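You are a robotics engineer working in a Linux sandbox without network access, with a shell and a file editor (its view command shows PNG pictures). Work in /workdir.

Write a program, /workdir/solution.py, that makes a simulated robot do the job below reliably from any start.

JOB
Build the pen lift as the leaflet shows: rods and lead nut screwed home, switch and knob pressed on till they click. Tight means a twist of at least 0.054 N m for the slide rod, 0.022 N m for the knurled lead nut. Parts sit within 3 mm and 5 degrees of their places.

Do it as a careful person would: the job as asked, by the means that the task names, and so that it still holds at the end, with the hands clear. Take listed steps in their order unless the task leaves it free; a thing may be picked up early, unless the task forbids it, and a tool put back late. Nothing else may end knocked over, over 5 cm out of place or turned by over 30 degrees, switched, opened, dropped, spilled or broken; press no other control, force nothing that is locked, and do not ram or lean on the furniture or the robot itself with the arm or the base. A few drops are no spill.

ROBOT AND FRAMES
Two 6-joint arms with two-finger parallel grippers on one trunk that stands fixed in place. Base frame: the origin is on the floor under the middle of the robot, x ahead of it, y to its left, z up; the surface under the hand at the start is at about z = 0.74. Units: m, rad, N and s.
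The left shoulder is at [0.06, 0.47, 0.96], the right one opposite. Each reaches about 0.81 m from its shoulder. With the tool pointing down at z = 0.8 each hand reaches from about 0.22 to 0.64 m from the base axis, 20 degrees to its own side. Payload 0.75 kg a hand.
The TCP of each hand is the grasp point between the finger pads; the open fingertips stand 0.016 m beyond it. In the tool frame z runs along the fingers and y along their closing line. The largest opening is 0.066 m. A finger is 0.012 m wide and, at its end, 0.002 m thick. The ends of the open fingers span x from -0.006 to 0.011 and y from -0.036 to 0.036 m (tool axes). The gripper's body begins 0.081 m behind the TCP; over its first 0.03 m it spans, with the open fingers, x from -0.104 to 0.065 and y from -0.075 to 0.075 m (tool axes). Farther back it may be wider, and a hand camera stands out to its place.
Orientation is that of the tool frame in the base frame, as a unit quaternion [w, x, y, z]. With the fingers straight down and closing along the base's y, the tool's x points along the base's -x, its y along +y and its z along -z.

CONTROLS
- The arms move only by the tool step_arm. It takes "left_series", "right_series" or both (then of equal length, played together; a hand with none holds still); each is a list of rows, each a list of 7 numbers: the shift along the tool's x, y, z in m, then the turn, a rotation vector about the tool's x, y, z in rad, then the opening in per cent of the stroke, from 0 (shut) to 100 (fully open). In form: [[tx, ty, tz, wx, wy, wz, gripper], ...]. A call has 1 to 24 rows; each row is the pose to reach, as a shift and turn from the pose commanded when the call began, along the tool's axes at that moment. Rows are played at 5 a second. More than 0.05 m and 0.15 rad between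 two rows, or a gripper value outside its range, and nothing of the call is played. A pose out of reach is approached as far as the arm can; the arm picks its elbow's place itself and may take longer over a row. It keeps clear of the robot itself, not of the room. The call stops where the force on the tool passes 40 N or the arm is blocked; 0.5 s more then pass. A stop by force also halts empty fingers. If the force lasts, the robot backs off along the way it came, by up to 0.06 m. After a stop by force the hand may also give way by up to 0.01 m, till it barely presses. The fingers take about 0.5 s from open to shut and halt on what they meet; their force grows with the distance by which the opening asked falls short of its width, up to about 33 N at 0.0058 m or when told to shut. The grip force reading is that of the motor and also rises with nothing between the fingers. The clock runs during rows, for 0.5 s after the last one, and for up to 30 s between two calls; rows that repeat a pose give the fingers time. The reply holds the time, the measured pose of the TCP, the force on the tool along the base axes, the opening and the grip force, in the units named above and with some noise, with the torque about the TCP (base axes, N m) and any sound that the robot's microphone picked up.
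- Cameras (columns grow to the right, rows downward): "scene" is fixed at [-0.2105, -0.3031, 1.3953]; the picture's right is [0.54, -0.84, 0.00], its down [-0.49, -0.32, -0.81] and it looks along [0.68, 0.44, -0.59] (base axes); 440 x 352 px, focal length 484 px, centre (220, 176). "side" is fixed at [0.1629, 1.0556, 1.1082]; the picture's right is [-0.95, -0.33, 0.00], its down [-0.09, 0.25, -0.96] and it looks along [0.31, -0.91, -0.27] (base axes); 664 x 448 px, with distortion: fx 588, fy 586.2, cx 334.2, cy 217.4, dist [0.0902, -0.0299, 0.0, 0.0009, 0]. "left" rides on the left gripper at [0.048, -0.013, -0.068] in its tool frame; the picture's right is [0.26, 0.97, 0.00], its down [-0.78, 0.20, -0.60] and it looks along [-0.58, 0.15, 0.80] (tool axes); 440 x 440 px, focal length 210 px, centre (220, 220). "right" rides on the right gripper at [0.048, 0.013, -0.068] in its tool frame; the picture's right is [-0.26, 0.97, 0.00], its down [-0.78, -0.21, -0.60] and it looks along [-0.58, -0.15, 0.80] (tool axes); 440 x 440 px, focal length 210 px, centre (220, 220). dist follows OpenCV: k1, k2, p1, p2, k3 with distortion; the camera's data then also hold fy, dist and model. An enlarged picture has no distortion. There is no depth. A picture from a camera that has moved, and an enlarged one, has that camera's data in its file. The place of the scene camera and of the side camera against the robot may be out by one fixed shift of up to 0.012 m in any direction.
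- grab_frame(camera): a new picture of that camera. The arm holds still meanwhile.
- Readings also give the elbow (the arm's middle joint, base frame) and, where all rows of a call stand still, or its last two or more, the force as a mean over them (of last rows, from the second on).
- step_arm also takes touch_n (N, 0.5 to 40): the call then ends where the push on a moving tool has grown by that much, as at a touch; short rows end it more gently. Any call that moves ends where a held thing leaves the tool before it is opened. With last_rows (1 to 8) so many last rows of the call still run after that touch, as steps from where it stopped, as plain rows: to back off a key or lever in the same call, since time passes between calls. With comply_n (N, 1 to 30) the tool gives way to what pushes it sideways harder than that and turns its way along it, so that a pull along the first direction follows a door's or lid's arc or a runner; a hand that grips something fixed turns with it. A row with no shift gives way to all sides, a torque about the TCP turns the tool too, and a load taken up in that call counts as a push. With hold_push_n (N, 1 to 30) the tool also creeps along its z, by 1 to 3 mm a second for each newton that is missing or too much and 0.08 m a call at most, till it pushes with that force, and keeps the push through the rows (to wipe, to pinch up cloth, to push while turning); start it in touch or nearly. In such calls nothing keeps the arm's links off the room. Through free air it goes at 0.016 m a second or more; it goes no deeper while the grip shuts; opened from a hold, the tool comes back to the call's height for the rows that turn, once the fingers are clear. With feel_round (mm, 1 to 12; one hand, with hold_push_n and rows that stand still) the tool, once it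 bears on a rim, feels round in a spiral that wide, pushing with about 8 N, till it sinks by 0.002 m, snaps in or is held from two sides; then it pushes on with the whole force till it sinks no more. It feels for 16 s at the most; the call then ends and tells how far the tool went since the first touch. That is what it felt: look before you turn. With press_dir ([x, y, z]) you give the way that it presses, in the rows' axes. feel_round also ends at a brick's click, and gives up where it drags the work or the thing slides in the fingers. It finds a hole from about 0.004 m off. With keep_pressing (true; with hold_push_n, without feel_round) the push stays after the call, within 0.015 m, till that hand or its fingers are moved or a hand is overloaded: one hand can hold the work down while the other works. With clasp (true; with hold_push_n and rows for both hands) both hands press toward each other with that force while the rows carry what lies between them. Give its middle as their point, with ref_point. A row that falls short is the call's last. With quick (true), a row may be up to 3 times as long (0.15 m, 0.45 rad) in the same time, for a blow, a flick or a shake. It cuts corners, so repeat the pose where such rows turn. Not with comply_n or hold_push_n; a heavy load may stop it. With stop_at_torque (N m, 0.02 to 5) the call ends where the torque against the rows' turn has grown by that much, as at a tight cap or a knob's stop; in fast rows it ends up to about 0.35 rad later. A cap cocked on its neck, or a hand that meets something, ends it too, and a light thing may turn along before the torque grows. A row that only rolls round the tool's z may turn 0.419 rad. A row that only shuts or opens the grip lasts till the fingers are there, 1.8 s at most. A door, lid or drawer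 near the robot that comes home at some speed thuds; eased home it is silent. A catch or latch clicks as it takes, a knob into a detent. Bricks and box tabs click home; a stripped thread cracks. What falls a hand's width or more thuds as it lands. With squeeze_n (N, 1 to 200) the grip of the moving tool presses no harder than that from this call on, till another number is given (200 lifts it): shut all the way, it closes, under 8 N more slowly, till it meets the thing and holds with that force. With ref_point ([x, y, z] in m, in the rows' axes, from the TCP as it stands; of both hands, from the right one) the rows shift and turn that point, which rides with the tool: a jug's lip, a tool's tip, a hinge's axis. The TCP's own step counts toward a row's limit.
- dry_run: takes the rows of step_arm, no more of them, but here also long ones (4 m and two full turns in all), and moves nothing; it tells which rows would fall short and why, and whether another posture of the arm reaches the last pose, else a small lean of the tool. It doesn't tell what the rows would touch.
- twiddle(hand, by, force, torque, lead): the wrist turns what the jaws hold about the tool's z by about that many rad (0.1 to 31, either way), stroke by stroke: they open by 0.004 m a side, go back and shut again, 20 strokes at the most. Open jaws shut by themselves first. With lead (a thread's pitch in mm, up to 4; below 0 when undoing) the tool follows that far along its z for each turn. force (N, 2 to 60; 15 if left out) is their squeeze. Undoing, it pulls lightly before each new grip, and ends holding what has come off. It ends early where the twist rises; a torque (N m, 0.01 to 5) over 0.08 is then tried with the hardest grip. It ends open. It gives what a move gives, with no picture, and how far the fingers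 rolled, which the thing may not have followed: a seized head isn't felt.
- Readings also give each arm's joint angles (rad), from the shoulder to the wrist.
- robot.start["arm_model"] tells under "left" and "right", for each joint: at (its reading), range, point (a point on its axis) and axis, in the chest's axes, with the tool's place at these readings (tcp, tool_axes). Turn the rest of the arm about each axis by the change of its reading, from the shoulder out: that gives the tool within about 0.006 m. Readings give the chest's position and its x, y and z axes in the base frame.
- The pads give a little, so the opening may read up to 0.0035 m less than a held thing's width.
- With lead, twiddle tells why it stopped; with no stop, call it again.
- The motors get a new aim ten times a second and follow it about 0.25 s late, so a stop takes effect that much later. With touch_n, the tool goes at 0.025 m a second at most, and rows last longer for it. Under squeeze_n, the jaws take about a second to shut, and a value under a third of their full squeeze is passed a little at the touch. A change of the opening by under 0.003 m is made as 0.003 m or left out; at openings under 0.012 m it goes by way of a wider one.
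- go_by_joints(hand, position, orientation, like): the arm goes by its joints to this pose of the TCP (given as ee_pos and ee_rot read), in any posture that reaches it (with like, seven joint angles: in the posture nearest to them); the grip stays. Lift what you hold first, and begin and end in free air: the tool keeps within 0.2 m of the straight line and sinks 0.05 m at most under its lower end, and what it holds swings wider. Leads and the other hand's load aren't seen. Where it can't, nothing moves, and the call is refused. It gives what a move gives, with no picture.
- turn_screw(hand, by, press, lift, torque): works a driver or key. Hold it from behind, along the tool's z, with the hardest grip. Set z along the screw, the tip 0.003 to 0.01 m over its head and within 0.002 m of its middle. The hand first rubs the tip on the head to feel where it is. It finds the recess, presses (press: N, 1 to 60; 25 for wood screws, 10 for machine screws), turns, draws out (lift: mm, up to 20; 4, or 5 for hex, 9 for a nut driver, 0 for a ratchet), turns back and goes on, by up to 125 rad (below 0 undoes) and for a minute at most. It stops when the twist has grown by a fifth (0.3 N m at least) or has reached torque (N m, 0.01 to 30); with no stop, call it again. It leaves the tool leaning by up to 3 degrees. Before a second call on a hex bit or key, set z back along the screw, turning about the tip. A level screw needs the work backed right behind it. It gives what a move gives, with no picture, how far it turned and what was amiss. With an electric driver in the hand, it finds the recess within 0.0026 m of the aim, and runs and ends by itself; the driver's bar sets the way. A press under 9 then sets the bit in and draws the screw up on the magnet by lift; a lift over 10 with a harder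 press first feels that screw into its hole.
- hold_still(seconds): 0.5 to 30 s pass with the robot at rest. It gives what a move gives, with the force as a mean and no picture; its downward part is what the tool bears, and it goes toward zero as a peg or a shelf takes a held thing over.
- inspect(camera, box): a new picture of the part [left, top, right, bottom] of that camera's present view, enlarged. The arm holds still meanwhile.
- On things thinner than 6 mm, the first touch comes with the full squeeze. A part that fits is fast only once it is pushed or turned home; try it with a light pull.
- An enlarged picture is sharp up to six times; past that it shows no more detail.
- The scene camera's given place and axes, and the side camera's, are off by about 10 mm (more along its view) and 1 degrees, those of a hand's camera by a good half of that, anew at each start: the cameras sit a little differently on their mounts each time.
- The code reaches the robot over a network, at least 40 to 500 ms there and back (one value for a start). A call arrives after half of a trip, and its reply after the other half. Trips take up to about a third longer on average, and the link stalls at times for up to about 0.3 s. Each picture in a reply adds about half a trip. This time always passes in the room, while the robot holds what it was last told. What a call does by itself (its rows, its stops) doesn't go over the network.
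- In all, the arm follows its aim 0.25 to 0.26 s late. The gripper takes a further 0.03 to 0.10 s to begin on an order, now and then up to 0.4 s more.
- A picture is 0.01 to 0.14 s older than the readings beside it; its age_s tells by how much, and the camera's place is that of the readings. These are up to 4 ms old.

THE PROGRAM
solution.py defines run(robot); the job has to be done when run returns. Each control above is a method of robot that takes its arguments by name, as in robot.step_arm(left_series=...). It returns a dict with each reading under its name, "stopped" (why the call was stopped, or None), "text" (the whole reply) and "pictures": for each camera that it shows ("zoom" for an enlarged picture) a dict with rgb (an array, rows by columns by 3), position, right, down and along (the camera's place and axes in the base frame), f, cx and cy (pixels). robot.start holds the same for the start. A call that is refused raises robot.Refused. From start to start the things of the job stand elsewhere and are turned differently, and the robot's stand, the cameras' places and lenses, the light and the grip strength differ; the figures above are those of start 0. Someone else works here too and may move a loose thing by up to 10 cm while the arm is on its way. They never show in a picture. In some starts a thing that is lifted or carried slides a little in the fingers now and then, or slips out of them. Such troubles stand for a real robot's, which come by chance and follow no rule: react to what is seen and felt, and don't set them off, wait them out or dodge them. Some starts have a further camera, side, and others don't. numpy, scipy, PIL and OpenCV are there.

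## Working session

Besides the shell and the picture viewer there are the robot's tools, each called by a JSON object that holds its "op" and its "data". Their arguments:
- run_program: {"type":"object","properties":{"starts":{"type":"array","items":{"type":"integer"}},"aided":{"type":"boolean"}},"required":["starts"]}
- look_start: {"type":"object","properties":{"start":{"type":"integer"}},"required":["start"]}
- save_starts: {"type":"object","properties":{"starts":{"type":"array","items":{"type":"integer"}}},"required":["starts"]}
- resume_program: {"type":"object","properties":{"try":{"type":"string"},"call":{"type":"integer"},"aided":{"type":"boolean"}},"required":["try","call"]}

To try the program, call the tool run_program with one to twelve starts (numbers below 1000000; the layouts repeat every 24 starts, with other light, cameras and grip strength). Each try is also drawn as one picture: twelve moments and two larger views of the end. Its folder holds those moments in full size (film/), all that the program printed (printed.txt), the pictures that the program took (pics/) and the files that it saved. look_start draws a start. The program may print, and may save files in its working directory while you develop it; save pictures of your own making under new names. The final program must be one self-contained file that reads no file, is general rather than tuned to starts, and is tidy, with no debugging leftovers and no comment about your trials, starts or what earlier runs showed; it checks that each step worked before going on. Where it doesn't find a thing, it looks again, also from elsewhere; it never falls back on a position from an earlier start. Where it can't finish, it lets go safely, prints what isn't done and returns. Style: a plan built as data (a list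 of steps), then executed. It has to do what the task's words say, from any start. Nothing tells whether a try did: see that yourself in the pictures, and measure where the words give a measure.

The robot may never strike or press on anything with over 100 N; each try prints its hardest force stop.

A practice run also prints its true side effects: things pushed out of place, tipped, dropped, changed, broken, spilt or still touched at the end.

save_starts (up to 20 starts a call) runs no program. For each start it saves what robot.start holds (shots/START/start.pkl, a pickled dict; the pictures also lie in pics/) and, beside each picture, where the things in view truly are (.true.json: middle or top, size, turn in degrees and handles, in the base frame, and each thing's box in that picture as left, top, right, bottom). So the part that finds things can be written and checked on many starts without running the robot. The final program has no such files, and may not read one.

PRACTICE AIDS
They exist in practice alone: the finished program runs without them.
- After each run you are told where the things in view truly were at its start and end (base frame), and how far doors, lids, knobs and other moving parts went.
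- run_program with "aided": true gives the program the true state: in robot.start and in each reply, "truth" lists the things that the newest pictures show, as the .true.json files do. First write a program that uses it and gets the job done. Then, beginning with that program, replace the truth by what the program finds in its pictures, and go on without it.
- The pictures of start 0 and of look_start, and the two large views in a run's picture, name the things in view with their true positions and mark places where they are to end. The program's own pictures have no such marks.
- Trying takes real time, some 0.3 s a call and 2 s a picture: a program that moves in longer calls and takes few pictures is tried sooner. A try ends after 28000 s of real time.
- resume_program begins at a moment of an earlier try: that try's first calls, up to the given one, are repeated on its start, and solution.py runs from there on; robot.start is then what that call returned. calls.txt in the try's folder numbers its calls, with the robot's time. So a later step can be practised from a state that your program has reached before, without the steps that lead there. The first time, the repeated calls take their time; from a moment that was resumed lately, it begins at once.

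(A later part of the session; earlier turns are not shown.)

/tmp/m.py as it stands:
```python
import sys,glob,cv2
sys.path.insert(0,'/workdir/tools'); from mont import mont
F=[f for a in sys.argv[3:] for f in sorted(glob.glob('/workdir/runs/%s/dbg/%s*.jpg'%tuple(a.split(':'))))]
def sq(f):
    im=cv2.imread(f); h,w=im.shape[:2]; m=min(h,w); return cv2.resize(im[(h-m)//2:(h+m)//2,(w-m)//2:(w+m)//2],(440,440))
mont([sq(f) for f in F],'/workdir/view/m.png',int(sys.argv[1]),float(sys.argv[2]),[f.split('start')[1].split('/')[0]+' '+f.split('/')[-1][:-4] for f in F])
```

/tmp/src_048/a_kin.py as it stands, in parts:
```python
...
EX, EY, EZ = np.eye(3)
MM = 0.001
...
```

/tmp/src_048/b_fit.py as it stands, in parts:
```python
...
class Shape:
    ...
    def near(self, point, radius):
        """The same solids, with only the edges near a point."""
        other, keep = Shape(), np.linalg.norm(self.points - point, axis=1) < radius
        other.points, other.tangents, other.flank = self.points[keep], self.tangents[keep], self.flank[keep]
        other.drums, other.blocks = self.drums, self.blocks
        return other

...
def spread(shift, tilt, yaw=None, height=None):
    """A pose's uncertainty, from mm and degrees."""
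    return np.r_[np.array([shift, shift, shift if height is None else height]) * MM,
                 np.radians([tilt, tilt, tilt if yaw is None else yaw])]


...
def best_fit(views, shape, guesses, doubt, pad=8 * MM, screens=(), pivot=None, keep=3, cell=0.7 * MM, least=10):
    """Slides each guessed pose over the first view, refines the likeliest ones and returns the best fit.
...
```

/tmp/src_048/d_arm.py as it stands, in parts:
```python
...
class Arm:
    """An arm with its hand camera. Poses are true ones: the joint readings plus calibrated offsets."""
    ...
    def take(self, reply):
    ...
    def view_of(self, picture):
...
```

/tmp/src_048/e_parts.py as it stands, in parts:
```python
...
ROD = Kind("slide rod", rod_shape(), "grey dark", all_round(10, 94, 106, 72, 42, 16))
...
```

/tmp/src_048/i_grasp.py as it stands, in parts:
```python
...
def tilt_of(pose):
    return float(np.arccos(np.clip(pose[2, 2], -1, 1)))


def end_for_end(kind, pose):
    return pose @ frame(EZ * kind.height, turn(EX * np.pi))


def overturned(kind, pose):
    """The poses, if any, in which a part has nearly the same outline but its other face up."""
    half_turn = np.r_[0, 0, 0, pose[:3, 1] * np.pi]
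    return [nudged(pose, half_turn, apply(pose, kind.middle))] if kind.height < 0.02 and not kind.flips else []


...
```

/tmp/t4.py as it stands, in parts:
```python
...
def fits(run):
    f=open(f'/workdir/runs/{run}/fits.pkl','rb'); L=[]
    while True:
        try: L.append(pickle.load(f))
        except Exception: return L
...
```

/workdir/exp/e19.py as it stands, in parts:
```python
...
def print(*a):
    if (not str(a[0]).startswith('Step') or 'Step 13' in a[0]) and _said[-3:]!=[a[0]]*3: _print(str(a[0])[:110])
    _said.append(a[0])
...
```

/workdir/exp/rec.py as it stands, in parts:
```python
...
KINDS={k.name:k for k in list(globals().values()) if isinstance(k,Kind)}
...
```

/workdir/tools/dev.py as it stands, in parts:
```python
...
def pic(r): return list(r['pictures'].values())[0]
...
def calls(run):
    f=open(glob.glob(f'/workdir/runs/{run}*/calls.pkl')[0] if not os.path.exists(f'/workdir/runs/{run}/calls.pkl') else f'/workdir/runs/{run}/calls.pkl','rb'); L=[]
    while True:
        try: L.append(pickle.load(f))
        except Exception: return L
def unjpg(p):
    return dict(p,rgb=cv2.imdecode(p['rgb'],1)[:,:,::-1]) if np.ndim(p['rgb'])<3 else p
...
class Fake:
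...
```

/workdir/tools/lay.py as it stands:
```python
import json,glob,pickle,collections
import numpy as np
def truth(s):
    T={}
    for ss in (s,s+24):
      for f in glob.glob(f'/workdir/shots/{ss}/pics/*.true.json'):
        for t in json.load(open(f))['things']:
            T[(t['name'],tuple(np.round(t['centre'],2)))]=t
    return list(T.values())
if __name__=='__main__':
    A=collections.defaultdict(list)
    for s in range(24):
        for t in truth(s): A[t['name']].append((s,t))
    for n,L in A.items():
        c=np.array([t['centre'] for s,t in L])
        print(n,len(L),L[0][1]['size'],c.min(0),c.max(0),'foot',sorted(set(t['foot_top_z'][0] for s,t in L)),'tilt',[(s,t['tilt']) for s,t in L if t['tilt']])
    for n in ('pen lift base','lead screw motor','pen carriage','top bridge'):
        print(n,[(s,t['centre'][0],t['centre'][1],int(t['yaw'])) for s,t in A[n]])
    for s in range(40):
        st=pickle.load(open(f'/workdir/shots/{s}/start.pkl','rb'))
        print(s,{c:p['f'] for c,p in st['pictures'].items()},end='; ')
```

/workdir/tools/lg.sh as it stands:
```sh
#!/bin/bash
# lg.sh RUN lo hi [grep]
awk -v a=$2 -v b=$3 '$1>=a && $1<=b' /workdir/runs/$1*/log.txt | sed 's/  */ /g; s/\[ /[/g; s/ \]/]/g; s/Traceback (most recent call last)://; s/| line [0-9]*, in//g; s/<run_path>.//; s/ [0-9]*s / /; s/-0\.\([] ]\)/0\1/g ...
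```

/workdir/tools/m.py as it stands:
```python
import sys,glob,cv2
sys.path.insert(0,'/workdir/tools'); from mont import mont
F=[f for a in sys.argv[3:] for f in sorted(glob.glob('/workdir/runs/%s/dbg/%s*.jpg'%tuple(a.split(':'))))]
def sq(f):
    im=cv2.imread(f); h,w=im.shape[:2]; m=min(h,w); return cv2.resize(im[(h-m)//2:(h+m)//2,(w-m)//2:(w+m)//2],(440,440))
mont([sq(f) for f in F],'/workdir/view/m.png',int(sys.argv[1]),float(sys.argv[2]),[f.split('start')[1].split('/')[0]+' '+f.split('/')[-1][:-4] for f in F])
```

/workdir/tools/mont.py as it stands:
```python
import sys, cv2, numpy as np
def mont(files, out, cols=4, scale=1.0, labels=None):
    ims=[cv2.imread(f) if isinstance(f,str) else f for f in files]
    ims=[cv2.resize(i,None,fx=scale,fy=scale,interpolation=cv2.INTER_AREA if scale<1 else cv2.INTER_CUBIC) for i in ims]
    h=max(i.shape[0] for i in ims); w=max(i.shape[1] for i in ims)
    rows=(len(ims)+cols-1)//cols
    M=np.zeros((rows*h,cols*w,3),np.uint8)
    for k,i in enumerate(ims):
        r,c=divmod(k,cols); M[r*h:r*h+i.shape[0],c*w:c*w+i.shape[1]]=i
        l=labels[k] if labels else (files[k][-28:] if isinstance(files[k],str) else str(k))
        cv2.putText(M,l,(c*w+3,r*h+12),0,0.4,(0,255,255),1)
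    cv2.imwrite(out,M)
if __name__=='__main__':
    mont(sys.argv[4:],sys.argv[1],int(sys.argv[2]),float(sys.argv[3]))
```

View /workdir/view/m.png

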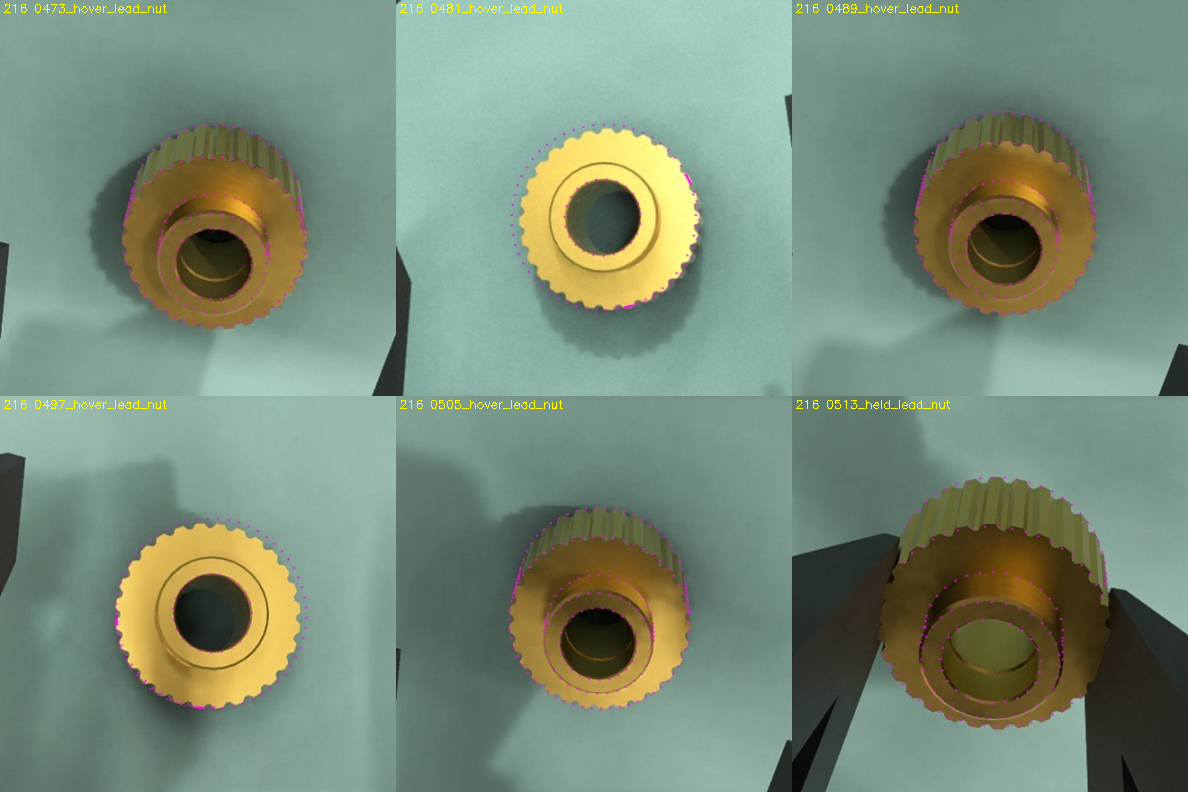

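```bash
cd /workdir && W=170 tools/lg.sh 048_start214 720 930 | grep -v -E "front|eased|pressed" | head -70; W=170 tools/lg.sh 048_start213 330 510 | grep -v -E "front|turned|drift"
```

```text
720 hover bridge sup 0.90 n 189 [-0.4 -1.3 1.3] [-1.1 -2 -0.2]
726 gripped [-0.4 -0.4 -0.1] 27.30 26.50
727 ** step_arm {'stopped': 'stopped in row 9 (right hand): the held thing left the tool; the commanded pose is now the measured one'}
727   attempt  fit_part  pick  withdraw  glide  follow  play | Trouble: the right arm was stopped: stopped in row 9 (right hand): the held thing left the tool; the comman
745 found bridge 1.25;
750 found bridge 1.18;
750 == pick bridge right cost 0.74 lean 16.50 tilt 8.39
752 hover bridge sup 0.91 n 197 [-0.7 -0.1 1.5] [-1.3 -1.9 -0.2]
759 gripped [-0.4 -0.9 -0.8] 27.30 26.20
761 held bridge sup 0.80 n 157 [0.1 0 -0.1] [0 0.3 0.4]
761 put down 4.37 [290 130 739]
764 held bridge sup 0.84 n 157 [0 0 0] [0 0 0]
767 == pick bridge left cost 0.02 lean 0.00 tilt 0.00
771 hover bridge sup 0.92 n 210 [1.6 2.9 1.9] [-0.4 -0.5 0.2]
777 gripped [0.8 1.2 0.7] 27.50 25.60
779 held bridge sup 0.88 n 189 [-0.5 0.1 -0.4] [-1 -0.1 -0.3]
782 held bridge sup 0.80 n 188 [0 0 0] [0 0 0]
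783 whole sup 0.65 n 643 [-0.3 1.1 1.3] [0 0 0.1]
784 mouth bridge sup 0.58 n 58 [-0.1 0 0] [0 0 0]
788 over entry [-0.3 0.2 1]
789 entered 33.00 [-1.9 0.5 -5.4]
791 entered 10.00 [-1 0 -5.2]
792 down [-1.2 0.3 0.1]
798 placed bridge sup 0.92 n 258 [-0.3 0.2 -0.3] [0.1 -0.6 0.3]
798 SAVED 13 at call 798 cpu 183 mem 319
798 == pick red bearing right cost 0.33 lean 0.00 tilt 0.00
801 hover red bearing sup 0.76 n 176 [0.6 -0.8 1.6] [-0.4 -0.3 0]
805 gripped [0.3 -0.1 -0.6] 18.00 25.90
807 held red bearing sup 0.69 n 131 [2 -0.3 -2.6] [0 2.4 0.1]
807 put down 4.32 [320 -20 748]
809 held red bearing sup 0.70 n 130 [0 0 0] [0 0 0]
812 == pick red bearing left cost 0.02 lean 0.00 tilt 0.00
817 hover red bearing sup 0.90 n 148 [1.5 0.3 -2] [0 0 0]
825 gripped [0.2 1 -1.4] 18.00 25.20
827 held red bearing sup 0.66 n 134 [0.6 0.3 -2.5] [0.5 1.6 0]
829 held red bearing sup 0.70 n 134 [0 0 0] [0 0 0]
830 mouth red bearing sup 0.56 n 58 [-0.7 0.9 0] [0 0 0]
835 over entry [0.1 0 -0.3]
836 entered 20.00 [-0.8 0.4 -6.1]
837 down [-0.3 0 -1.2]
843 placed red bearing sup 0.54 n 104 [0.3 0 -0.9] [0.1 0.1 0]
843 SAVED 14 at call 843 cpu 186 mem 319
843 == pick knob right cost 0.71 lean 20.00 tilt 0.00
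847 hover knob sup 0.69 n 232 [-1.2 0.8 -1.6] [0 0 0]
851 gripped [0.5 0.3 0.9] 26.40 25.60
853 held knob sup 0.74 n 148 [0.4 0.1 0] [0.4 0.1 0]
853 put down 3.93 [300 100 739]
855 held knob sup 0.74 n 148 [0 0 0] [0 0 0]
858 == pick knob left cost 0.02 lean 0.00 tilt 0.00
863 hover knob sup 0.41 n 235 [1.2 2.2 0.4] [-0.9 0.2 0]
863   attempt  fit_part  pick  locate | Trouble: the knob is the other way round
869 == pick knob left cost 1.08 lean 149.19 tilt 179.07
872 hover knob sup 0.48 n 134 [1 -0.2 -2.3] [-3.5 1.9 -0.1]
878 gripped [0.1 0 0.4] 26.70 25.70
880 held knob sup 0.67 n 72 [-0.5 0.2 0.5] [-0.1 2.9 0]
880 put down 10.28 [464 476.9 761.6]
883 held knob sup 0.51 n 73 [0.8 -0.1 -1.2] [-0.6 -4 -0.1]
886 == pick knob left cost 3.93 lean 47.00 tilt 90.00
891 hover knob sup 0.38 n 228 [-2.6 0.6 -0.1] [0.7 -0.4 4.1]
891   attempt  fit_part  pick  locate | Trouble: the knob is the other way round
896 == pick knob left cost 1.41 lean 52.18 tilt 89.18
900 hover knob sup 0.70 n 217 [2.9 4 0.5] [-0.3 0.2 -2.2]
905 gripped [-0.6 0 0.5] 26.40 26.00
907 held knob sup 0.74 n 154 [0.4 0 0.2] [0.1 0.3 0]
907 put down 3.33 [550 510 739]
910 held knob sup 0.75 n 153 [0 0 0] [0 0 0]
913 == pick knob left cost 0.02 lean 0.00 tilt 0.00
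917 hover knob sup 0.63 n 235 [-0.3 1.2 1.4] [-0.2 0.1 0]
923 gripped [0.4 0 0.3] 26.40 25.50
925 held knob sup 0.61 n 164 [1.1 -0.1 0.3] [-0.1 0.4 0]
332 placed slide rod sup 0.81 n 170 [-0.3 -0.8 0.2] [0.2 -0.3 0]
332 SAVED 2 at call 332 cpu 123 mem 324
332 == pick slide rod left cost 0.01 lean 0.00 tilt 0.00
335 hover slide rod sup 0.77 n 141 [-0.4 1.1 0.5] [0.8 0.4 0]
335 ends 0.74 0.53
338 gripped [0.2 0.4 -0.4] 8.70 33.20
339 ** step_arm {'stopped': 'stopped in row 11 (left hand): the held thing left the tool; the commanded pose is now the measured one'}
339   attempt  fit_part  pick  withdraw  glide  follow  play | Trouble: the left arm was stopped: stopped in row 11 (left hand): the held thing left the tool; the command
367 found slide rod 0.68;
371 found slide rod 0.68;
371 == pick slide rod left cost 0.01 lean 0.00 tilt 0.00
373 hover slide rod sup 0.75 n 141 [-0.2 1.2 0.6] [0.6 0.4 0]
373 ends 0.73 0.54
376 gripped [0 0.2 -0.6] 8.70 33.20
378 held slide rod sup 0.49 n 158 [-0.8 0.3 7.6] [-0.6 0.4 0]
381 held slide rod sup 0.59 n 149 [0 0 3.6] [-0.2 -0.5 0]
382 mouth slide rod sup 0.70 n 52 [-0.7 -0.3 0] [0 0 0]
388 back off [1 -0.1 -1.7] [-0.8 1.2 -1.4]
390 came in [0.3 -2.4 3.6]
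390 over entry [0.3 -2.4 3.6]
391 entered 6.50 [0.5 -0.7 -1.5]
393 pulled 0.82 5.02 2.66
398   attempt  fit_part  drive_home  screw | Trouble: the slide rod is not between the fingers
407 placed slide rod sup 0.09 n 194 [0 -0.3 14.4] [0.7 -0.2 0]
408 placed slide rod sup 0.08 n 196 [0.1 0.1 14.3] [0.2 -0.2 0]
411 placed slide rod sup 0.14 n 180 [-0.2 0 1.3] [-0.4 0.6 -0.1]
412 placed slide rod sup 0.15 n 180 [-0.2 0 1.3] [-0.4 0.6 -0.1]
415 placed slide rod sup 0.09 n 170 [0.3 0.3 0.4] [0.3 -0.3 -0.1]
416 placed slide rod sup 0.09 n 170 [0.1 0.1 0.9] [-0.1 0 0]
416   attempt  fit_part  check_fit | Trouble: the slide rod is not in its place
446 ends 3.25 2.72
446 found slide rod 0.83;
450 ends 1.91 1.82
450 found slide rod 0.82;
450 == pick slide rod left cost 2.84 lean 107.36 tilt 77.78
452 hover slide rod sup 0.63 n 103 [-4.2 2.6 0.1] [-0.3 -0.2 0.6]
452 ends 0.45 0.37
456 gripped [0.1 0.2 -0.6] 8.70 32.80
458 held slide rod sup 0.64 n 78 [3.4 0.1 1.7] [0.5 2.7 0.3]
458 put down 9.38 [453.2 417.4 744.1]
461 held slide rod sup 0.52 n 79 [2 0.1 -0.4] [-0.8 0.1 -0.5]
464 == pick slide rod left cost 0.01 lean 90.00 tilt 90.00
468 hover slide rod sup 0.43 n 198 [0.4 -0.3 -0.4] [-0.9 -0.9 -0.1]
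468 ends 0.93 1.17
468   attempt  fit_part  pick  locate | Trouble: the slide rod is the other way round
472 == pick slide rod left cost 1.26 lean 58.73 tilt 88.73
476 hover slide rod sup 0.61 n 186 [1.4 -0.7 -0.7] [0.6 0.6 0.2]
476 ends 0.96 1.05
476   attempt  fit_part  pick  locate | Trouble: the slide rod is the other way round
481 == pick slide rod left cost 0.05 lean 90.36 tilt 90.36
484 hover slide rod sup 0.46 n 196 [0.1 -1 -0.3] [-0.2 -0.2 -0.2]
484 ends 1.07 1.14
484   attempt  fit_part  pick  locate | Trouble: the slide rod is the other way round
488 == pick slide rod left cost 0.03 lean 89.42 tilt 89.42
492 hover slide rod sup 0.64 n 196 [-1.1 1.2 0.5] [0.1 0.1 0.3]
492 ends 0.92 0.82
496 gripped [-0.1 0.2 -1.2] 8.70 32.90
498 held slide rod sup 0.53 n 132 [0.6 0.1 1.4] [0 -0.8 0.3]
498 put down 9.11 [420.3 507.5 744.3]
501 held slide rod sup 0.47 n 132 [0 0 0] [0 0 0]
504 == pick slide rod left cost 1.87 lean 53.00 tilt 90.00
508 hover slide rod sup 0.40 n 190 [-0.6 1.3 -0.4] [0.7 0.4 -0.8]
508 ends 0.93 0.83
```

```bash
cd /workdir && python3 tools/m.py 4 0.8 048_start214:0863 048_start214:0872 048_start214:0891 048_start214:0900 048_start213:0468 048_start213:0476 048_start213:0484 048_start213:0492; grep -n -A16 "^def is_reversed" src/*.py; grep -n -i -A8 "knob\|nut" src/e_parts.py | head -60
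```

```text
src/j_find.py:148:def is_reversed(views, pose, screens):
src/j_find.py-149-    """Whether the two ends of a slide rod fit these views better with its pose turned end for end."""
src/j_find.py-150-    support = [sum(best_fit([view], ROD.shape.near(EZ * z, 16 * MM), [guess], spread(2, 0.3), 4 * MM, screens,
src/j_find.py-151-                            cell=0.35 * MM).support for view in views for z in (0, ROD.height))
src/j_find.py-152-               for guess in (pose, end_for_end(ROD, pose))]
src/j_find.py-153-    log("ends", *support)  #D
src/j_find.py-154-    return support[1] > support[0] + 0.03
src/j_find.py-155-
src/j_find.py-156-
src/j_find.py-157-def best_views(views, centre, radius, screens, most):
src/j_find.py-158-    """The views that show a place sharply, wholly and from different sides."""
src/j_find.py-159-    ring = centre + radius * np.array([heading(a) for a in range(6)] + [0 * EZ] * 3)
src/j_find.py-160-    merits, sides = [], unit(np.array([view.pose[:3, 3] for view in views]) - centre)
src/j_find.py-161-    for view, side in zip(views, sides):
src/j_find.py-162-        shown = view.shows(view.project(ring))
src/j_find.py-163-        for shape, at in screens if shown.any() else ():
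src/j_find.py-164-            shown &= ~shape.hides(apply(inv(at), view.pose[:3, 3]), apply(inv(at), ring + 0.012 * side))
102:def nut_shape():
103-    shape = Shape(1.2, 4.1).drum(10.9, 0, 11).drum(6.5, 11, 16, rims=(0,))
104-    return shape.ring(6.25, 16).ring(4.5, 16).ring(4.5, 0)
105-
106-
107:def knob_shape():
108-    shape = Shape(1.2).drum(13.75, 0, 12).drum(13, 12, 14.8, rims=(1,))
109-    return shape.drum(11.8, 14.8, 16, rims=(1,)).ring(3.6, 0)
110-
111-
112-class Kind:
113-    """A kind of part. It looks the same `folds` times a turn (0: round), and also upside down if it `flips`.
114-
115-    Its `colours` are those of the faces that look up; a bearing's ends have a `seal` of another colour.
--
153:NUT = Kind("lead nut", nut_shape(), "brass", all_round(21.8, 6))
154-SWITCH = Kind("switch", switch_shape(), "blue red", crosswise((0, 0, 7), 12, 19.8)[::-1], folds=2)
155-BUMPER = Kind("bumper", tube(11, 10, 5.3, (6.5, 0), (5.3, 1.2)), "dark", all_round(22, 4), flips=True)
156-BRIDGE = Kind("bridge", bridge_shape(), "orange", along_bar(27.8, 4, (0, -15, 15, -35, 35)), folds=2)
157-BEARING = Kind("red bearing", tube(9.5, 8, 3.2, (8.03, 0), (5.32, 0), (3.85, 0)), "grey", all_round(19, 3),
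158-               flips=True, seal="red")
159:KNOB = Kind("knob", knob_shape(), "dark", all_round(27.5, 5))
160-PEN = Kind("pen", pen_shape(), "green", all_round(11, 90, 101, 77, 48, 20))
161-WEIGHT = Kind("weight", tube(12.5, 15, 5.8, (6.5, 0)), "orange", all_round(25, 5), flips=True)
```

View /workdir/view/m.png

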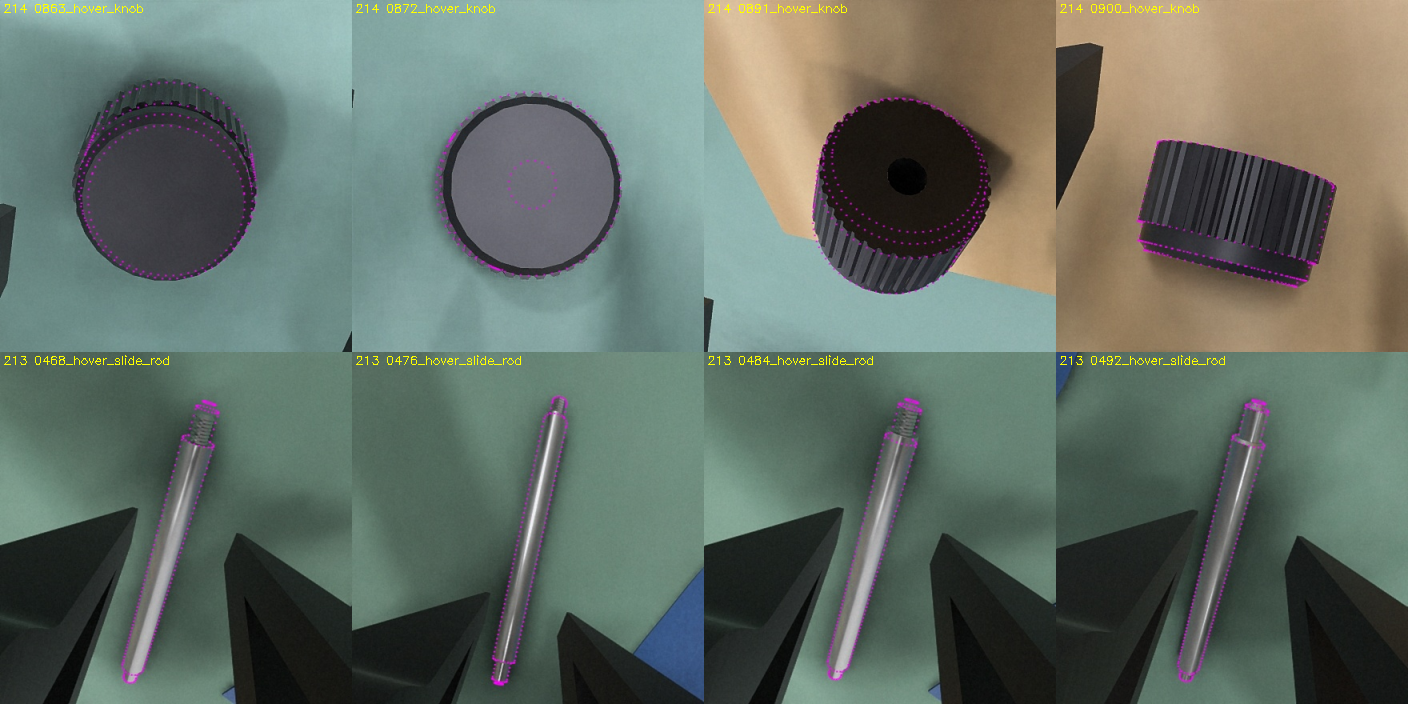

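```bash
cd /workdir && cat exp/rec.py; grep -n "overturned" src/*.py; sed -n 175,260p src/j_find.py; ls runs | grep -E "^04" | tr '\n' ' '; ls runs/040_start188 runs/032_start117
```

```text
import pickle, os, traceback, resource
np.set_printoptions(precision=1,suppress=True,linewidth=200)
REC=None
def wrap(a,period=2*np.pi): return (a+period/2)%period-period/2
class Rec:
    """dev only: logs every call and reply"""
    def __init__(s, robot):
        global REC; REC=s
        s.r=robot; s.start=robot.start; s.Refused=robot.Refused; s.tag=''; s.n=0; s.clock=0; s.last=robot.start; s.truth=[]
        s.f=open('calls.pkl','wb'); pickle.dump(('start','',{},robot.start),s.f); s.log=open('log.txt','w'); os.makedirs('dbg',exist_ok=True)
    def __getattr__(s,name):
        def call(**kw):
            r=getattr(s.r,name)(**kw); s.n+=1; s.last=r; s.clock=r.get('clock',s.clock); s.truth=r.get('truth') or s.truth
            q=dict(r); q['pictures']={k:dict(p,rgb=cv2.imencode('.jpg',np.asarray(p['rgb'])[:,:,::-1],[cv2.IMWRITE_JPEG_QUALITY,97,cv2.IMWRITE_JPEG_SAMPLING_FACTOR,cv2.IMWRITE_JPEG_SAMPLING_FACTOR_444])[1]) for k,p in (r.get('pictures') or {}).items()}
            pickle.dump((name,s.tag,kw,q),s.f); s.f.flush()
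            extra={k:v for k,v in r.items() if not k.startswith(('left_','right_','chest','left joints','right joints','stopped in','stops so far')) and k not in('text','clock','truth','pictures','arm_model') and v}
            if extra: log('   **',name,extra)
            return r
        return call
def log(*a):
    t=' '.join('%.2f'%x if isinstance(x,(float,np.floating)) else str(x) for x in a)
    if REC is None: print(t)
    else: REC.log.write('%d %ds %s\n'%(REC.n,REC.clock,t)); REC.log.flush()
def show(tag,view,shape,fit,guess):
    loc=apply(inv(fit.pose),fit.pivot) if hasattr(fit,'pivot') else np.zeros(3)
    log(tag,'sup %.2f n %d'%(fit.support,fit.count),(apply(fit.pose,loc)-apply(guess,loc))/MM,np.degrees(turn_vector(fit.pose[:3,:3]@guess[:3,:3].T)))
    im=view.rgb[:,:,::-1].copy()
    for u in visible_edges(view,shape,fit.pose)[2]: cv2.circle(im,tuple((u*16).astype(int).tolist()),8,(255,0,255),-1,cv2.LINE_AA,4)
    if REC: pickle.dump((REC.n,tag,view.pose,guess,fit.pose,fit.support),open('fits.pkl','ab'))
    if REC: cv2.imwrite('dbg/%04d_%s.jpg'%(REC.n,tag.replace(' ','_')),im)
    else: SHOWN.append((tag,im))
SHOWN=[]; TOLD={}
KINDS={k.name:k for k in list(globals().values()) if isinstance(k,Kind)}
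def state_of(B):
    b=B.bench
    return dict(arms=[{k:v for k,v in a.__dict__.items() if isinstance(v,(np.ndarray,float,int,bool,np.bool_))}|dict(load=b.things.index(a.load) if a.load else None) for a in B.arms],
        things=[(t.kind.name,{k:v for k,v in t.__dict__.items() if k!='kind'}) for t in b.things],fix=[p for s,p in b.fixtures],planned=[p for s,p in b.planned],start=B.robot.start,
        bench={k:v for k,v in b.__dict__.items() if isinstance(v,(np.ndarray,float)) or k=='emptied'},extra={k:v for k,v in B.__dict__.items() if isinstance(v,(np.ndarray,float))})
def save(B,name):
    pickle.dump(state_of(B),open('state_%s.pkl'%name,'wb')); log('SAVED',name,'at call',REC.n,'cpu %d mem %d'%(time.process_time(),resource.getrusage(0).ru_maxrss/1e3))
def restore(robot,path):
    S=pickle.load(open(path,'rb')); now=robot.start; robot.start=S['start']; B=Builder(robot); b=B.bench; b.__dict__.update(S['bench']); B.__dict__.update(S['extra'])
    b.fixtures=list(zip([holder_board_shape(),peg_board_shape(),leaflet_shape()],S['fix']))
    for n,d in S['things']:
        t=Thing(KINDS[n],None); t.__dict__.update(d); b.things.append(t)
    b.base=b.fitted(BASE)[0]; b.planned=[(b.assembly(PLAN),p) for p in S.get('planned',[])]
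    for a,d in zip(B.arms,S['arms']):
        a.__dict__.update(d); a.load=None if d['load'] is None else b.things[d['load']]; a.whole_width=None
        if now and 'left_ee_pos' in now: a.take(now)
    return B
def told(*names):
    for t in REC.truth:
        if any(n in t['name'] for n in names) and TOLD.get((t['name'],*t['centre']))!=t['yaw']:
            TOLD[(t['name'],*t['centre'])]=t['yaw']; log('   true',t['name'],t['centre'],t['yaw'],'tilt',t['tilt'],t['foot_top_z'])
def peek(B,point,r=0.06,cams=('scene','side')):
    for c in cams:
        p=B.robot.start['pictures'].get(c)
        if not p: continue
        v=View(p,picture_pose(p)); u=v.project(point); h=max(r*v.f/v.depth(point),30)
        box=[int(max(0,u[0]-h)),int(max(0,u[1]-h)),int(min(v.size[0],u[0]+h)),int(min(v.size[1],u[1]+h))]
        if min(box[2]-box[0],box[3]-box[1])<20: continue
        cv2.imwrite('dbg/%04d_%s.jpg'%(REC.n+1,c),np.asarray(REC.inspect(camera=c,box=box)['pictures']['zoom']['rgb'])[:,:,::-1])
def fail():
    log(' | '.join(l.strip() for l in traceback.format_exc().split('\n') if l.strip() and not l.startswith('    ')).replace('File "solution.py", ',''))
src/i_grasp.py:18:def overturned(kind, pose):
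src/j_find.py:256:        fits = [joint_fit(self.views, kind.shape, pose, self.screens) for pose in poses + overturned(kind, self.pose)]
src/m_build.py:23:        others = [pose for pose in overturned(kind, fit.pose)
    """The pose near a place in which a kind of part best explains the colours and edges of several views."""
    PAD = 22

    def __init__(self, views, bench, kind, place):
        self.kind, self.level, self.place = kind, bench.level, place
        self.cell = max(0.8 * MM, kind.radius / 50)
        self.score, self.pose, self.candidates = -1.0, None, []
        self.centre = place + EZ * (kind.middle[2] + 8 * MM)
        self.screens = [(shape, pose) for shape, pose in bench.solids() if norm(pose[:2, 3] - place[:2]) < 0.2]
        self.views = best_views(views, self.centre, 0.7 * kind.span, self.screens, 4)
        self.levels = bench.levels_near(place, 0.02 if kind.name in HOLDERS else kind.radius)

    @lru_cache(maxsize=1)
    def maps(self):
        """The shifts to try, their prior scores, and for each view its edges, colours and the cell of each shift."""
        kind, pad, maps = self.kind, self.PAD, []
        heights = np.arange(self.levels[0] - 2 * MM, self.level + 24 * MM, MM)
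        across = np.arange(-13, 14) * self.cell
        shifts = np.stack(np.meshgrid(across, across, heights - self.level - 8 * MM), -1).reshape(-1, 3)
        afloat = np.abs(shifts[:, 2:] + self.level + 8 * MM - self.levels).min(1)
        for view in self.views:
            cut = view.towards(self.centre, self.cell, int(1.2 * kind.radius / self.cell) + pad)
            colours = [np.pad(np.where(cut.free, share_of(hues(cut.smooth) - view.mat, *paint), np.float32(0.3)), pad)
                       for paint in [kind.colours] + [[kind.seal]] * bool(kind.seal)]
            cells = np.clip(np.round(shifts @ cut.pose[:3, :2] / self.cell) + pad, 0, 2 * pad).astype(int)
            maps.append((cut, EdgeMap(cut, 1, pad - 1), colours, cells @ [1, 2 * pad + 1]))
        return shifts, -0.06 * np.clip(afloat / (2 * MM) - 0.75, 0, 1), maps

    def colour_scores(self, cut, colours, pose):
        """How well the colour covers the faces that look up, and ends at the outline."""
        shape, back = self.kind.shape, inv(pose)
        eye, rays = apply(back, cut.pose[:3, 3]), cut.ray(np.indices(cut.size // 2).T * 2 + 0.5) @ pose[:3, :3]
        reach = shape.first_hit(eye, eye + rays.reshape(-1, 3)).reshape(rays.shape[:2])
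        covered = np.isfinite(reach)
        hits = eye + rays[covered] * reach[covered, None]
        up = shape.distance(hits + pose[2, :3] * MM) > 0.5 * MM
        paint = np.full(covered.shape, -1)
        paint[covered] = np.where(up, bool(self.kind.seal) & (np.hypot(*hits.T[:2]) < 8 * MM), -1)
        filled = ndimage.binary_fill_holes(covered).astype(np.float32)
        around = cv2.dilate(filled, np.ones((5, 5))) - filled
        total = 0
        for index, colour in enumerate(colours):
            kernel = np.float32((paint == index) / max(up.sum(), 1) - 0.6 * around / max(around.sum(), 1))
            kernel = cv2.resize(kernel / 4, tuple(cut.size.tolist()), interpolation=cv2.INTER_NEAREST)
            total = total + cv2.matchTemplate(colour, kernel, cv2.TM_CCORR)
        return total

    def candidate(self, R):
        """The best score for the part turned like this, and the pose that has it."""
        kind = self.kind
        pose = frame(self.place - R @ kind.middle * [1, 1, 0] + EZ * (8 * MM - (kind.shape.skin @ R[2]).min()), R)
        shifts, prior, maps = self.maps()
        total = prior + 0.03 * (R[2, 2] > 0.999)
        for cut, edges, colour, cells in maps:
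            scores = edges.scores(*visible_edges(cut, kind.shape, pose)[2:], 90)
            scores += 0.4 * self.colour_scores(cut, colour, pose)
            total += (scores + cv2.dilate(scores, np.ones((3, 3)))).ravel()[cells] / 2 / max(len(maps), 2)
        return float(total.max()), shifted(pose, shifts[total.argmax()])

    def improved(self, best):
        for step in (4, 4, 2, 1):
            for axis in np.diag([1, 1, 3 if self.kind is MOTOR else 1])[:3 if self.kind.folds else 2]:
                turns = [best[1][:3, :3] @ turn(axis * sign * step * self.cell / self.kind.radius) for sign in (1, -1)]
                best = max(best, *map(self.candidate, turns), key=lambda candidate: candidate[0])
        return best

    def search(self, posture):
        self.candidates += map(self.candidate, attitudes(self.kind, posture))
        self.candidates.sort(key=lambda candidate: -candidate[0])
        self.score, self.pose = self.candidates[0]
        return self

    def climb(self):
        self.score, self.pose = self.candidates[0] = self.improved(self.candidates[0])
        return self

    def best_pose(self):
        """Of the likeliest poses, the one that the fine edges bear out best."""
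        kind, poses = self.kind, [self.climb().pose]
        if kind.radius < 0.03:
            poses += [self.improved(rival)[1] for rival in self.candidates[1:6] if rival[0] > self.score - 0.15]
        fits = [joint_fit(self.views, kind.shape, pose, self.screens) for pose in poses + overturned(kind, self.pose)]
        self.flip = [(round(e), round(np.degrees(tilt_of(p)))) for p, e in fits]  #D
        pose, _ = max(fits, key=lambda fit: fit[1] * (1 + 0.075 * fit[0][2, 2]))
        return end_for_end(kind, pose) if kind is ROD and is_reversed(self.views, pose, self.screens) else pose

040_start188 041_start189 041_start190 041_start191 041_start192 041_start193 041_start194 041_start195 041_start196 041_start197 041_start198 041_start199 042_start199 043_start199 044_start199 045_start200 045_start201 045_start202 045_start203 045_start204 045_start205 045_start206 045_start207 045_start208 045_start209 045_start210 045_start211 046_start200 047_start200 048_start212 048_start213 048_start214 048_start215 048_start216 048_start217 048_start218 048_start219 048_start220 048_start221 048_start222 048_start223 runs/032_start117:
calls.pkl
calls.txt
dbg
film
film.png
fits.pkl
log.txt
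pics
printed.txt
solution.py
state_0.pkl
state_1.pkl
state_10.pkl
state_11.pkl
state_12.pkl
state_13.pkl
state_14.pkl
state_15.pkl
state_16.pkl
state_2.pkl
state_3.pkl
state_4.pkl
state_5.pkl
state_6.pkl
state_7.pkl
state_8.pkl
state_9.pkl
state_s.pkl

runs/040_start188:
calls.pkl
calls.txt
dbg
film
film.png
fits.pkl
log.txt
pics
printed.txt
solution.py
state_0.pkl
state_1.pkl
state_10.pkl
state_11.pkl
state_12.pkl
state_13.pkl
state_14.pkl
state_15.pkl
state_16.pkl
state_2.pkl
state_3.pkl
state_4.pkl
state_5.pkl
state_6.pkl
state_7.pkl
state_8.pkl
state_9.pkl
state_s.pkl
```

```bash
cd /workdir && cat > /tmp/b.py <<'E'
exec(open('/workdir/tools/dev.py').read())
import sys
def log(*a): pass
runs=sorted(glob.glob('runs/04[015678]_*'))+sorted(glob.glob('runs/03[1-9]_*'))
out=[]
for d in runs[int(sys.argv[1])::2]:
    if not os.path.exists(d+'/fits.pkl'): continue
    L=calls(os.path.basename(d)); F=[]; f=open(d+'/fits.pkl','rb')
    while True:
        try: F.append(pickle.load(f))
        except Exception: break
    if 'arm_model' not in L[0][3] or 'left' not in L[0][3]['pictures']: continue
    A={h:Arm(Fake(L[0][3]),h) for h in ('left','right')}
    for n,tag,vp,guess,fp,sup in F:
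        if not tag.startswith('hover'): continue
        kind=KINDS[tag[6:]]
        if not (overturned(kind,fp) or kind is ROD): continue
        a=A[L[n][2]['camera']]
        a.take(next(L[i][3] for i in range(n,0,-1) if 'left_ee_pos' in L[i][3]))
        v=a.view_of(unjpg(pic(L[n][3]))); v.pose=vp
        doubt=spread(4,.5,3,.5)
        f0=best_fit([v],kind.shape,[guess],doubt)
        if kind is ROD:
            s=[sum(best_fit([v], ROD.shape.near(EZ * z, 16 * MM), [g], spread(2, 0.3), 4 * MM, (), cell=0.35 * MM).support for z in (0, ROD.height)) for g in (fp, end_for_end(ROD, fp))]
            out.append((d[5:],n,kind.name,np.degrees(tilt_of(fp)),s[0],100,s[1],100)); continue
        f1=best_fit([v],kind.shape,overturned(kind,f0.pose),doubt)
        out.append((d[5:],n,kind.name,np.degrees(tilt_of(fp)),f0.support,f0.count,f1.support,f1.count))
pickle.dump(out,open('/tmp/flip%s.pkl'%sys.argv[1],'wb'))
E
export OMP_NUM_THREADS=1; (timeout 550 python3 /tmp/b.py 0 & timeout 550 python3 /tmp/b.py 1; wait) 2>&1 | tail -5
cat > /tmp/c.py <<'E'
import pickle,numpy as np
O=pickle.load(open('/tmp/flip0.pkl','rb'))+pickle.load(open('/tmp/flip1.pkl','rb'))
for k in sorted({o[2] for o in O}):
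    R=[o for o in O if o[2]==k and o[4]>.3]
    ev=lambda o:o[7]*(o[6]-.25)-o[5]*(o[4]-.25)
    print(k,len(R),np.round(np.percentile([ev(o) for o in R],[0,10,50,90,100])))
    for o in sorted(R,key=ev)[::-1][:6]: print('   %s %d tilt %.0f  %.2f/%d vs %.2f/%d  ev %.0f'%(o[0],o[1],*o[3:],ev(o)))
E
python3 /tmp/c.py
```

```text
bridge 108 [-42. -38. -35. -29.  47.]
   045_start200 808 tilt 5  0.47/176 vs 0.70/190  ev 47
   034_start111 710 tilt 20  0.54/190 vs 0.65/164  ev 9
   033_start111 714 tilt 12  0.55/196 vs 0.66/166  ev 9
   035_start135 734 tilt 15  0.50/256 vs 0.51/216  ev -6
   033_start113 851 tilt 5  0.83/220 vs 0.83/180  ev -23
   048_start216 738 tilt 7  0.82/184 vs 0.80/145  ev -24
carriage 82 [-75. -70. -67. -61.  41.]
   036_start152 531 tilt 7  0.69/267 vs 0.90/244  ev 41
   045_start200 447 tilt 91  0.31/359 vs 0.34/359  ev 11
   045_start200 431 tilt 1  0.42/347 vs 0.46/324  ev 7
   045_start205 363 tilt 0  0.83/238 vs 0.68/223  ev -43
   033_start109 368 tilt 0  0.87/246 vs 0.72/225  ev -45
   035_start133 406 tilt 0  0.84/269 vs 0.69/241  ev -51
knob 143 [-94. -76. -59. -42.  56.]
   048_start214 872 tilt 175  0.39/99 vs 0.54/243  ev 56
   048_start214 891 tilt 91  0.39/231 vs 0.60/168  ev 26
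   048_start214 863 tilt 1  0.41/235 vs 0.55/152  ev 7
   045_start204 786 tilt 1  0.40/237 vs 0.53/142  ev 4
   033_start127 877 tilt 141  0.51/135 vs 0.29/248  ev -26
   031_start101 951 tilt 0  0.48/235 vs 0.42/162  ev -26
lead nut 149 [-71. -49. -25. -10.  62.]
   048_start216 497 tilt 180  0.35/93 vs 0.67/168  ev 62
   048_start216 481 tilt 180  0.46/117 vs 0.62/174  ev 40
   048_start216 473 tilt 1  0.42/184 vs 0.54/125  ev 5
   048_start213 806 tilt 1  0.42/183 vs 0.50/126  ev 1
   034_start129 583 tilt 0  0.41/183 vs 0.48/125  ev -2
   033_start121 457 tilt 1  0.44/181 vs 0.51/125  ev -2
slide rod 213 [-54. -32. -19.   3.  24.]
   048_start213 468 tilt 91  0.93/100 vs 1.17/100  ev 24
   034_start112 261 tilt 3  0.75/100 vs 0.92/100  ev 17
   036_start143 750 tilt 142  0.47/100 vs 0.63/100  ev 17
   035_start130 236 tilt 1  0.84/100 vs 1.00/100  ev 16
   036_start143 1547 tilt 143  0.45/100 vs 0.61/100  ev 15
   045_start206 264 tilt 0  0.89/100 vs 1.04/100  ev 15
switch 135 [-33. -26. -20. -12.  -1.]
   036_start140 727 tilt 1  0.52/151 vs 0.61/112  ev -1
   031_start106 647 tilt 1  0.55/150 vs 0.63/112  ev -2
   048_start217 621 tilt 0  0.53/150 vs 0.60/112  ev -3
   048_start213 126 tilt 0  0.55/150 vs 0.61/112  ev -4
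   041_start195 671 tilt 1  0.56/151 vs 0.60/112  ev -7
   045_start202 640 tilt 1  0.58/150 vs 0.62/112  ev -7
```

```bash
cd /workdir && python3 - <<'E'
import glob,re,numpy as np
D=[]
for f in sorted(glob.glob('runs/0[34]*/log.txt')):
    L=open(f).read().split('\n'); tilt=None
    for i,l in enumerate(L):
        if '== pick slide' in l: tilt=float(l.split()[-1])
        if ' ends ' in l and 'hover' in L[i-1]:
            a,b=map(float,l.split()[-2:]); D.append((b-a,tilt,f[5:-8],l.split()[0],a,b))
U=sorted(d for d in D if d[1]<15); print(len(U),np.percentile([d[0] for d in U],[0,10,50,90,100])); print(U[-5:])
for d in [d for d in D if d[1]>=15 and '143' not in d[2]]: print('%.2f'%d[0],d[1:])
E
sed -n 1,40p src/h_plan.py; sed -n 1,40p src/g_bench.py
```

```text
125 [-0.31 -0.27 -0.23 -0.19 -0.09]
[(-0.16000000000000003, 0.0, '034_start112', '384', 0.65, 0.49), (-0.1499999999999999, 0.0, '045_start203', '165', 0.7, 0.55), (-0.14, 0.0, '035_start130', '236', 0.65, 0.51), (-0.12, 0.0, '035_start130', '156', 0.66, 0.54), (-0.08999999999999997, 0.0, '034_start112', '261', 0.62, 0.53)]
-0.08 (90.0, '034_start112', '343', 0.55, 0.47)
-0.09 (90.0, '034_start112', '358', 1.07, 0.98)
0.01 (93.09, '036_start140', '268', 1.11, 1.12)
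-0.18 (90.0, '036_start140', '283', 1.13, 0.95)
-0.13 (90.0, '036_start152', '320', 0.71, 0.58)
-0.33 (90.0, '036_start152', '337', 1.23, 0.9)
-0.10 (99.28, '036_start153', '298', 0.57, 0.47)
-0.07 (90.0, '036_start153', '313', 1.04, 0.97)
-0.08 (77.78, '048_start213', '452', 0.45, 0.37)
0.24 (90.0, '048_start213', '468', 0.93, 1.17)
0.09 (88.73, '048_start213', '476', 0.96, 1.05)
0.07 (90.36, '048_start213', '484', 1.07, 1.14)
-0.10 (89.42, '048_start213', '492', 0.92, 0.82)
-0.10 (90.0, '048_start213', '508', 0.93, 0.83)


# ---------------------------------------------------------------- the plan

class Step:
    """One part's way into the pen lift. Heights are those of its underside over the table, in mm.

    It meets the shaft or hole that guides it at the first of the `entries`; the others are further
    heights at which it may catch. `finish` is how it is made fast, `pitch` how far the hand may lean
    (degrees), and `fall` how far it may slide down by itself after the fingers have opened.
    """

    def __init__(self, number, kind, x, y, z, entries, finish="release", pitch=30, fall=0, lead=0, squeeze=35):
        self.number, self.kind, self.finish = number, kind, finish
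        self.seat = frame(np.array([x, ROD_Y + y, z]) * MM)
        self.entries = (np.array(entries) - z) * MM
        self.pitch, self.fall, self.lead, self.squeeze = np.radians(pitch), fall * MM, lead * MM, squeeze


THREAD_TURNS = 6
PLAN = [
    Step(2, MOTOR, 0, 0, 14, [21.4]),
    Step(3, ROD, ROD_X, 0, 22, [28.5], "screw", pitch=0, lead=1),
    Step(3, ROD, -ROD_X, 0, 22, [28.5], "screw", pitch=0, lead=1),
    Step(4, SLEEVE, ROD_X, 0, 30, [145, 135], fall=35),
    Step(4, SLEEVE, -ROD_X, 0, 30, [145, 135], fall=35),
    Step(5, CARRIAGE, 0, 0, 64, [168, 145, 135, 118], fall=20),
    Step(6, BUSH, ROD_X, 0, 68, [145, 135, 80]),
    Step(6, BUSH, -ROD_X, 0, 68, [145, 135, 80]),
    Step(7, NUT, 0, 0, 80, [168, 118, 87.5], "screw", pitch=0, lead=1.25, squeeze=15),
    Step(7, SWITCH, SEAT_X, 0, 80, [83.5], "snap", pitch=10),
    Step(8, BUMPER, ROD_X, 0, 97, [145, 135], fall=5),
    Step(8, BUMPER, -ROD_X, 0, 97, [145, 135], fall=5),
    Step(9, BRIDGE, 0, 0, 135, [168, 145], pitch=20),
    Step(10, BEARING, 0, 0, 142, [168, 147], pitch=20, fall=6),
    Step(11, KNOB, 0, 0, 157.5, [168], "press", pitch=10),
    Step(12, PEN, 0, PEN_Y, 18, [80, 68]),
    Step(13, WEIGHT, 0, PEN_Y, 86, [126], fall=20),
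]


# ---------------------------------------------------------------- what stands where, and free ways between it

class Thing:
    """A part: loose on the table, in a hand (`hold`, tool frame) or fitted (`seat`, the base's frame)."""

    def __init__(self, kind, pose):
        self.kind, self.pose = kind, pose
        self.hold = self.first_hold = self.seat = self.width = None
        self.moved = self.is_fast = False
        self.turns = self.attempts = self.troubles = 0

    @property
    def middle(self):
        return apply(self.pose, self.kind.middle)

    def distance(self, point):
        return self.kind.shape.distance(apply(inv(self.pose), point[None]))[0]

    def covers(self, other):
        above = apply(inv(self.pose), apply(other.pose, other.kind.shape.skin) + EZ * 6 * MM)
        is_higher = self.middle[2] + 0.1 * self.kind.radius > other.middle[2] + 0.1 * other.kind.radius
        return is_higher and self.kind.shape.distance(above).min() < -1.5 * MM


def balls_at(pose, balls):
    return np.c_[apply(pose, balls[:, :3]), balls[:, 3] if balls.shape[1] > 3 else np.zeros(len(balls))]


def arm_balls(arm, q, width, thin=1):
    """Balls that cover the hand and the forearm."""
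    T, points, _ = arm.kin.chain(q + arm.offsets)
    forearm = np.c_[np.linspace(points[2], points[3], 7), np.full(7, 0.05)]
    return np.vstack([balls_at(T, hand_cloud(round(width / MM))[::-thin]), forearm])


class Bench:
    CELL = 5 * MM
    TRUNK = trunk_shape(), np.eye(4)
```

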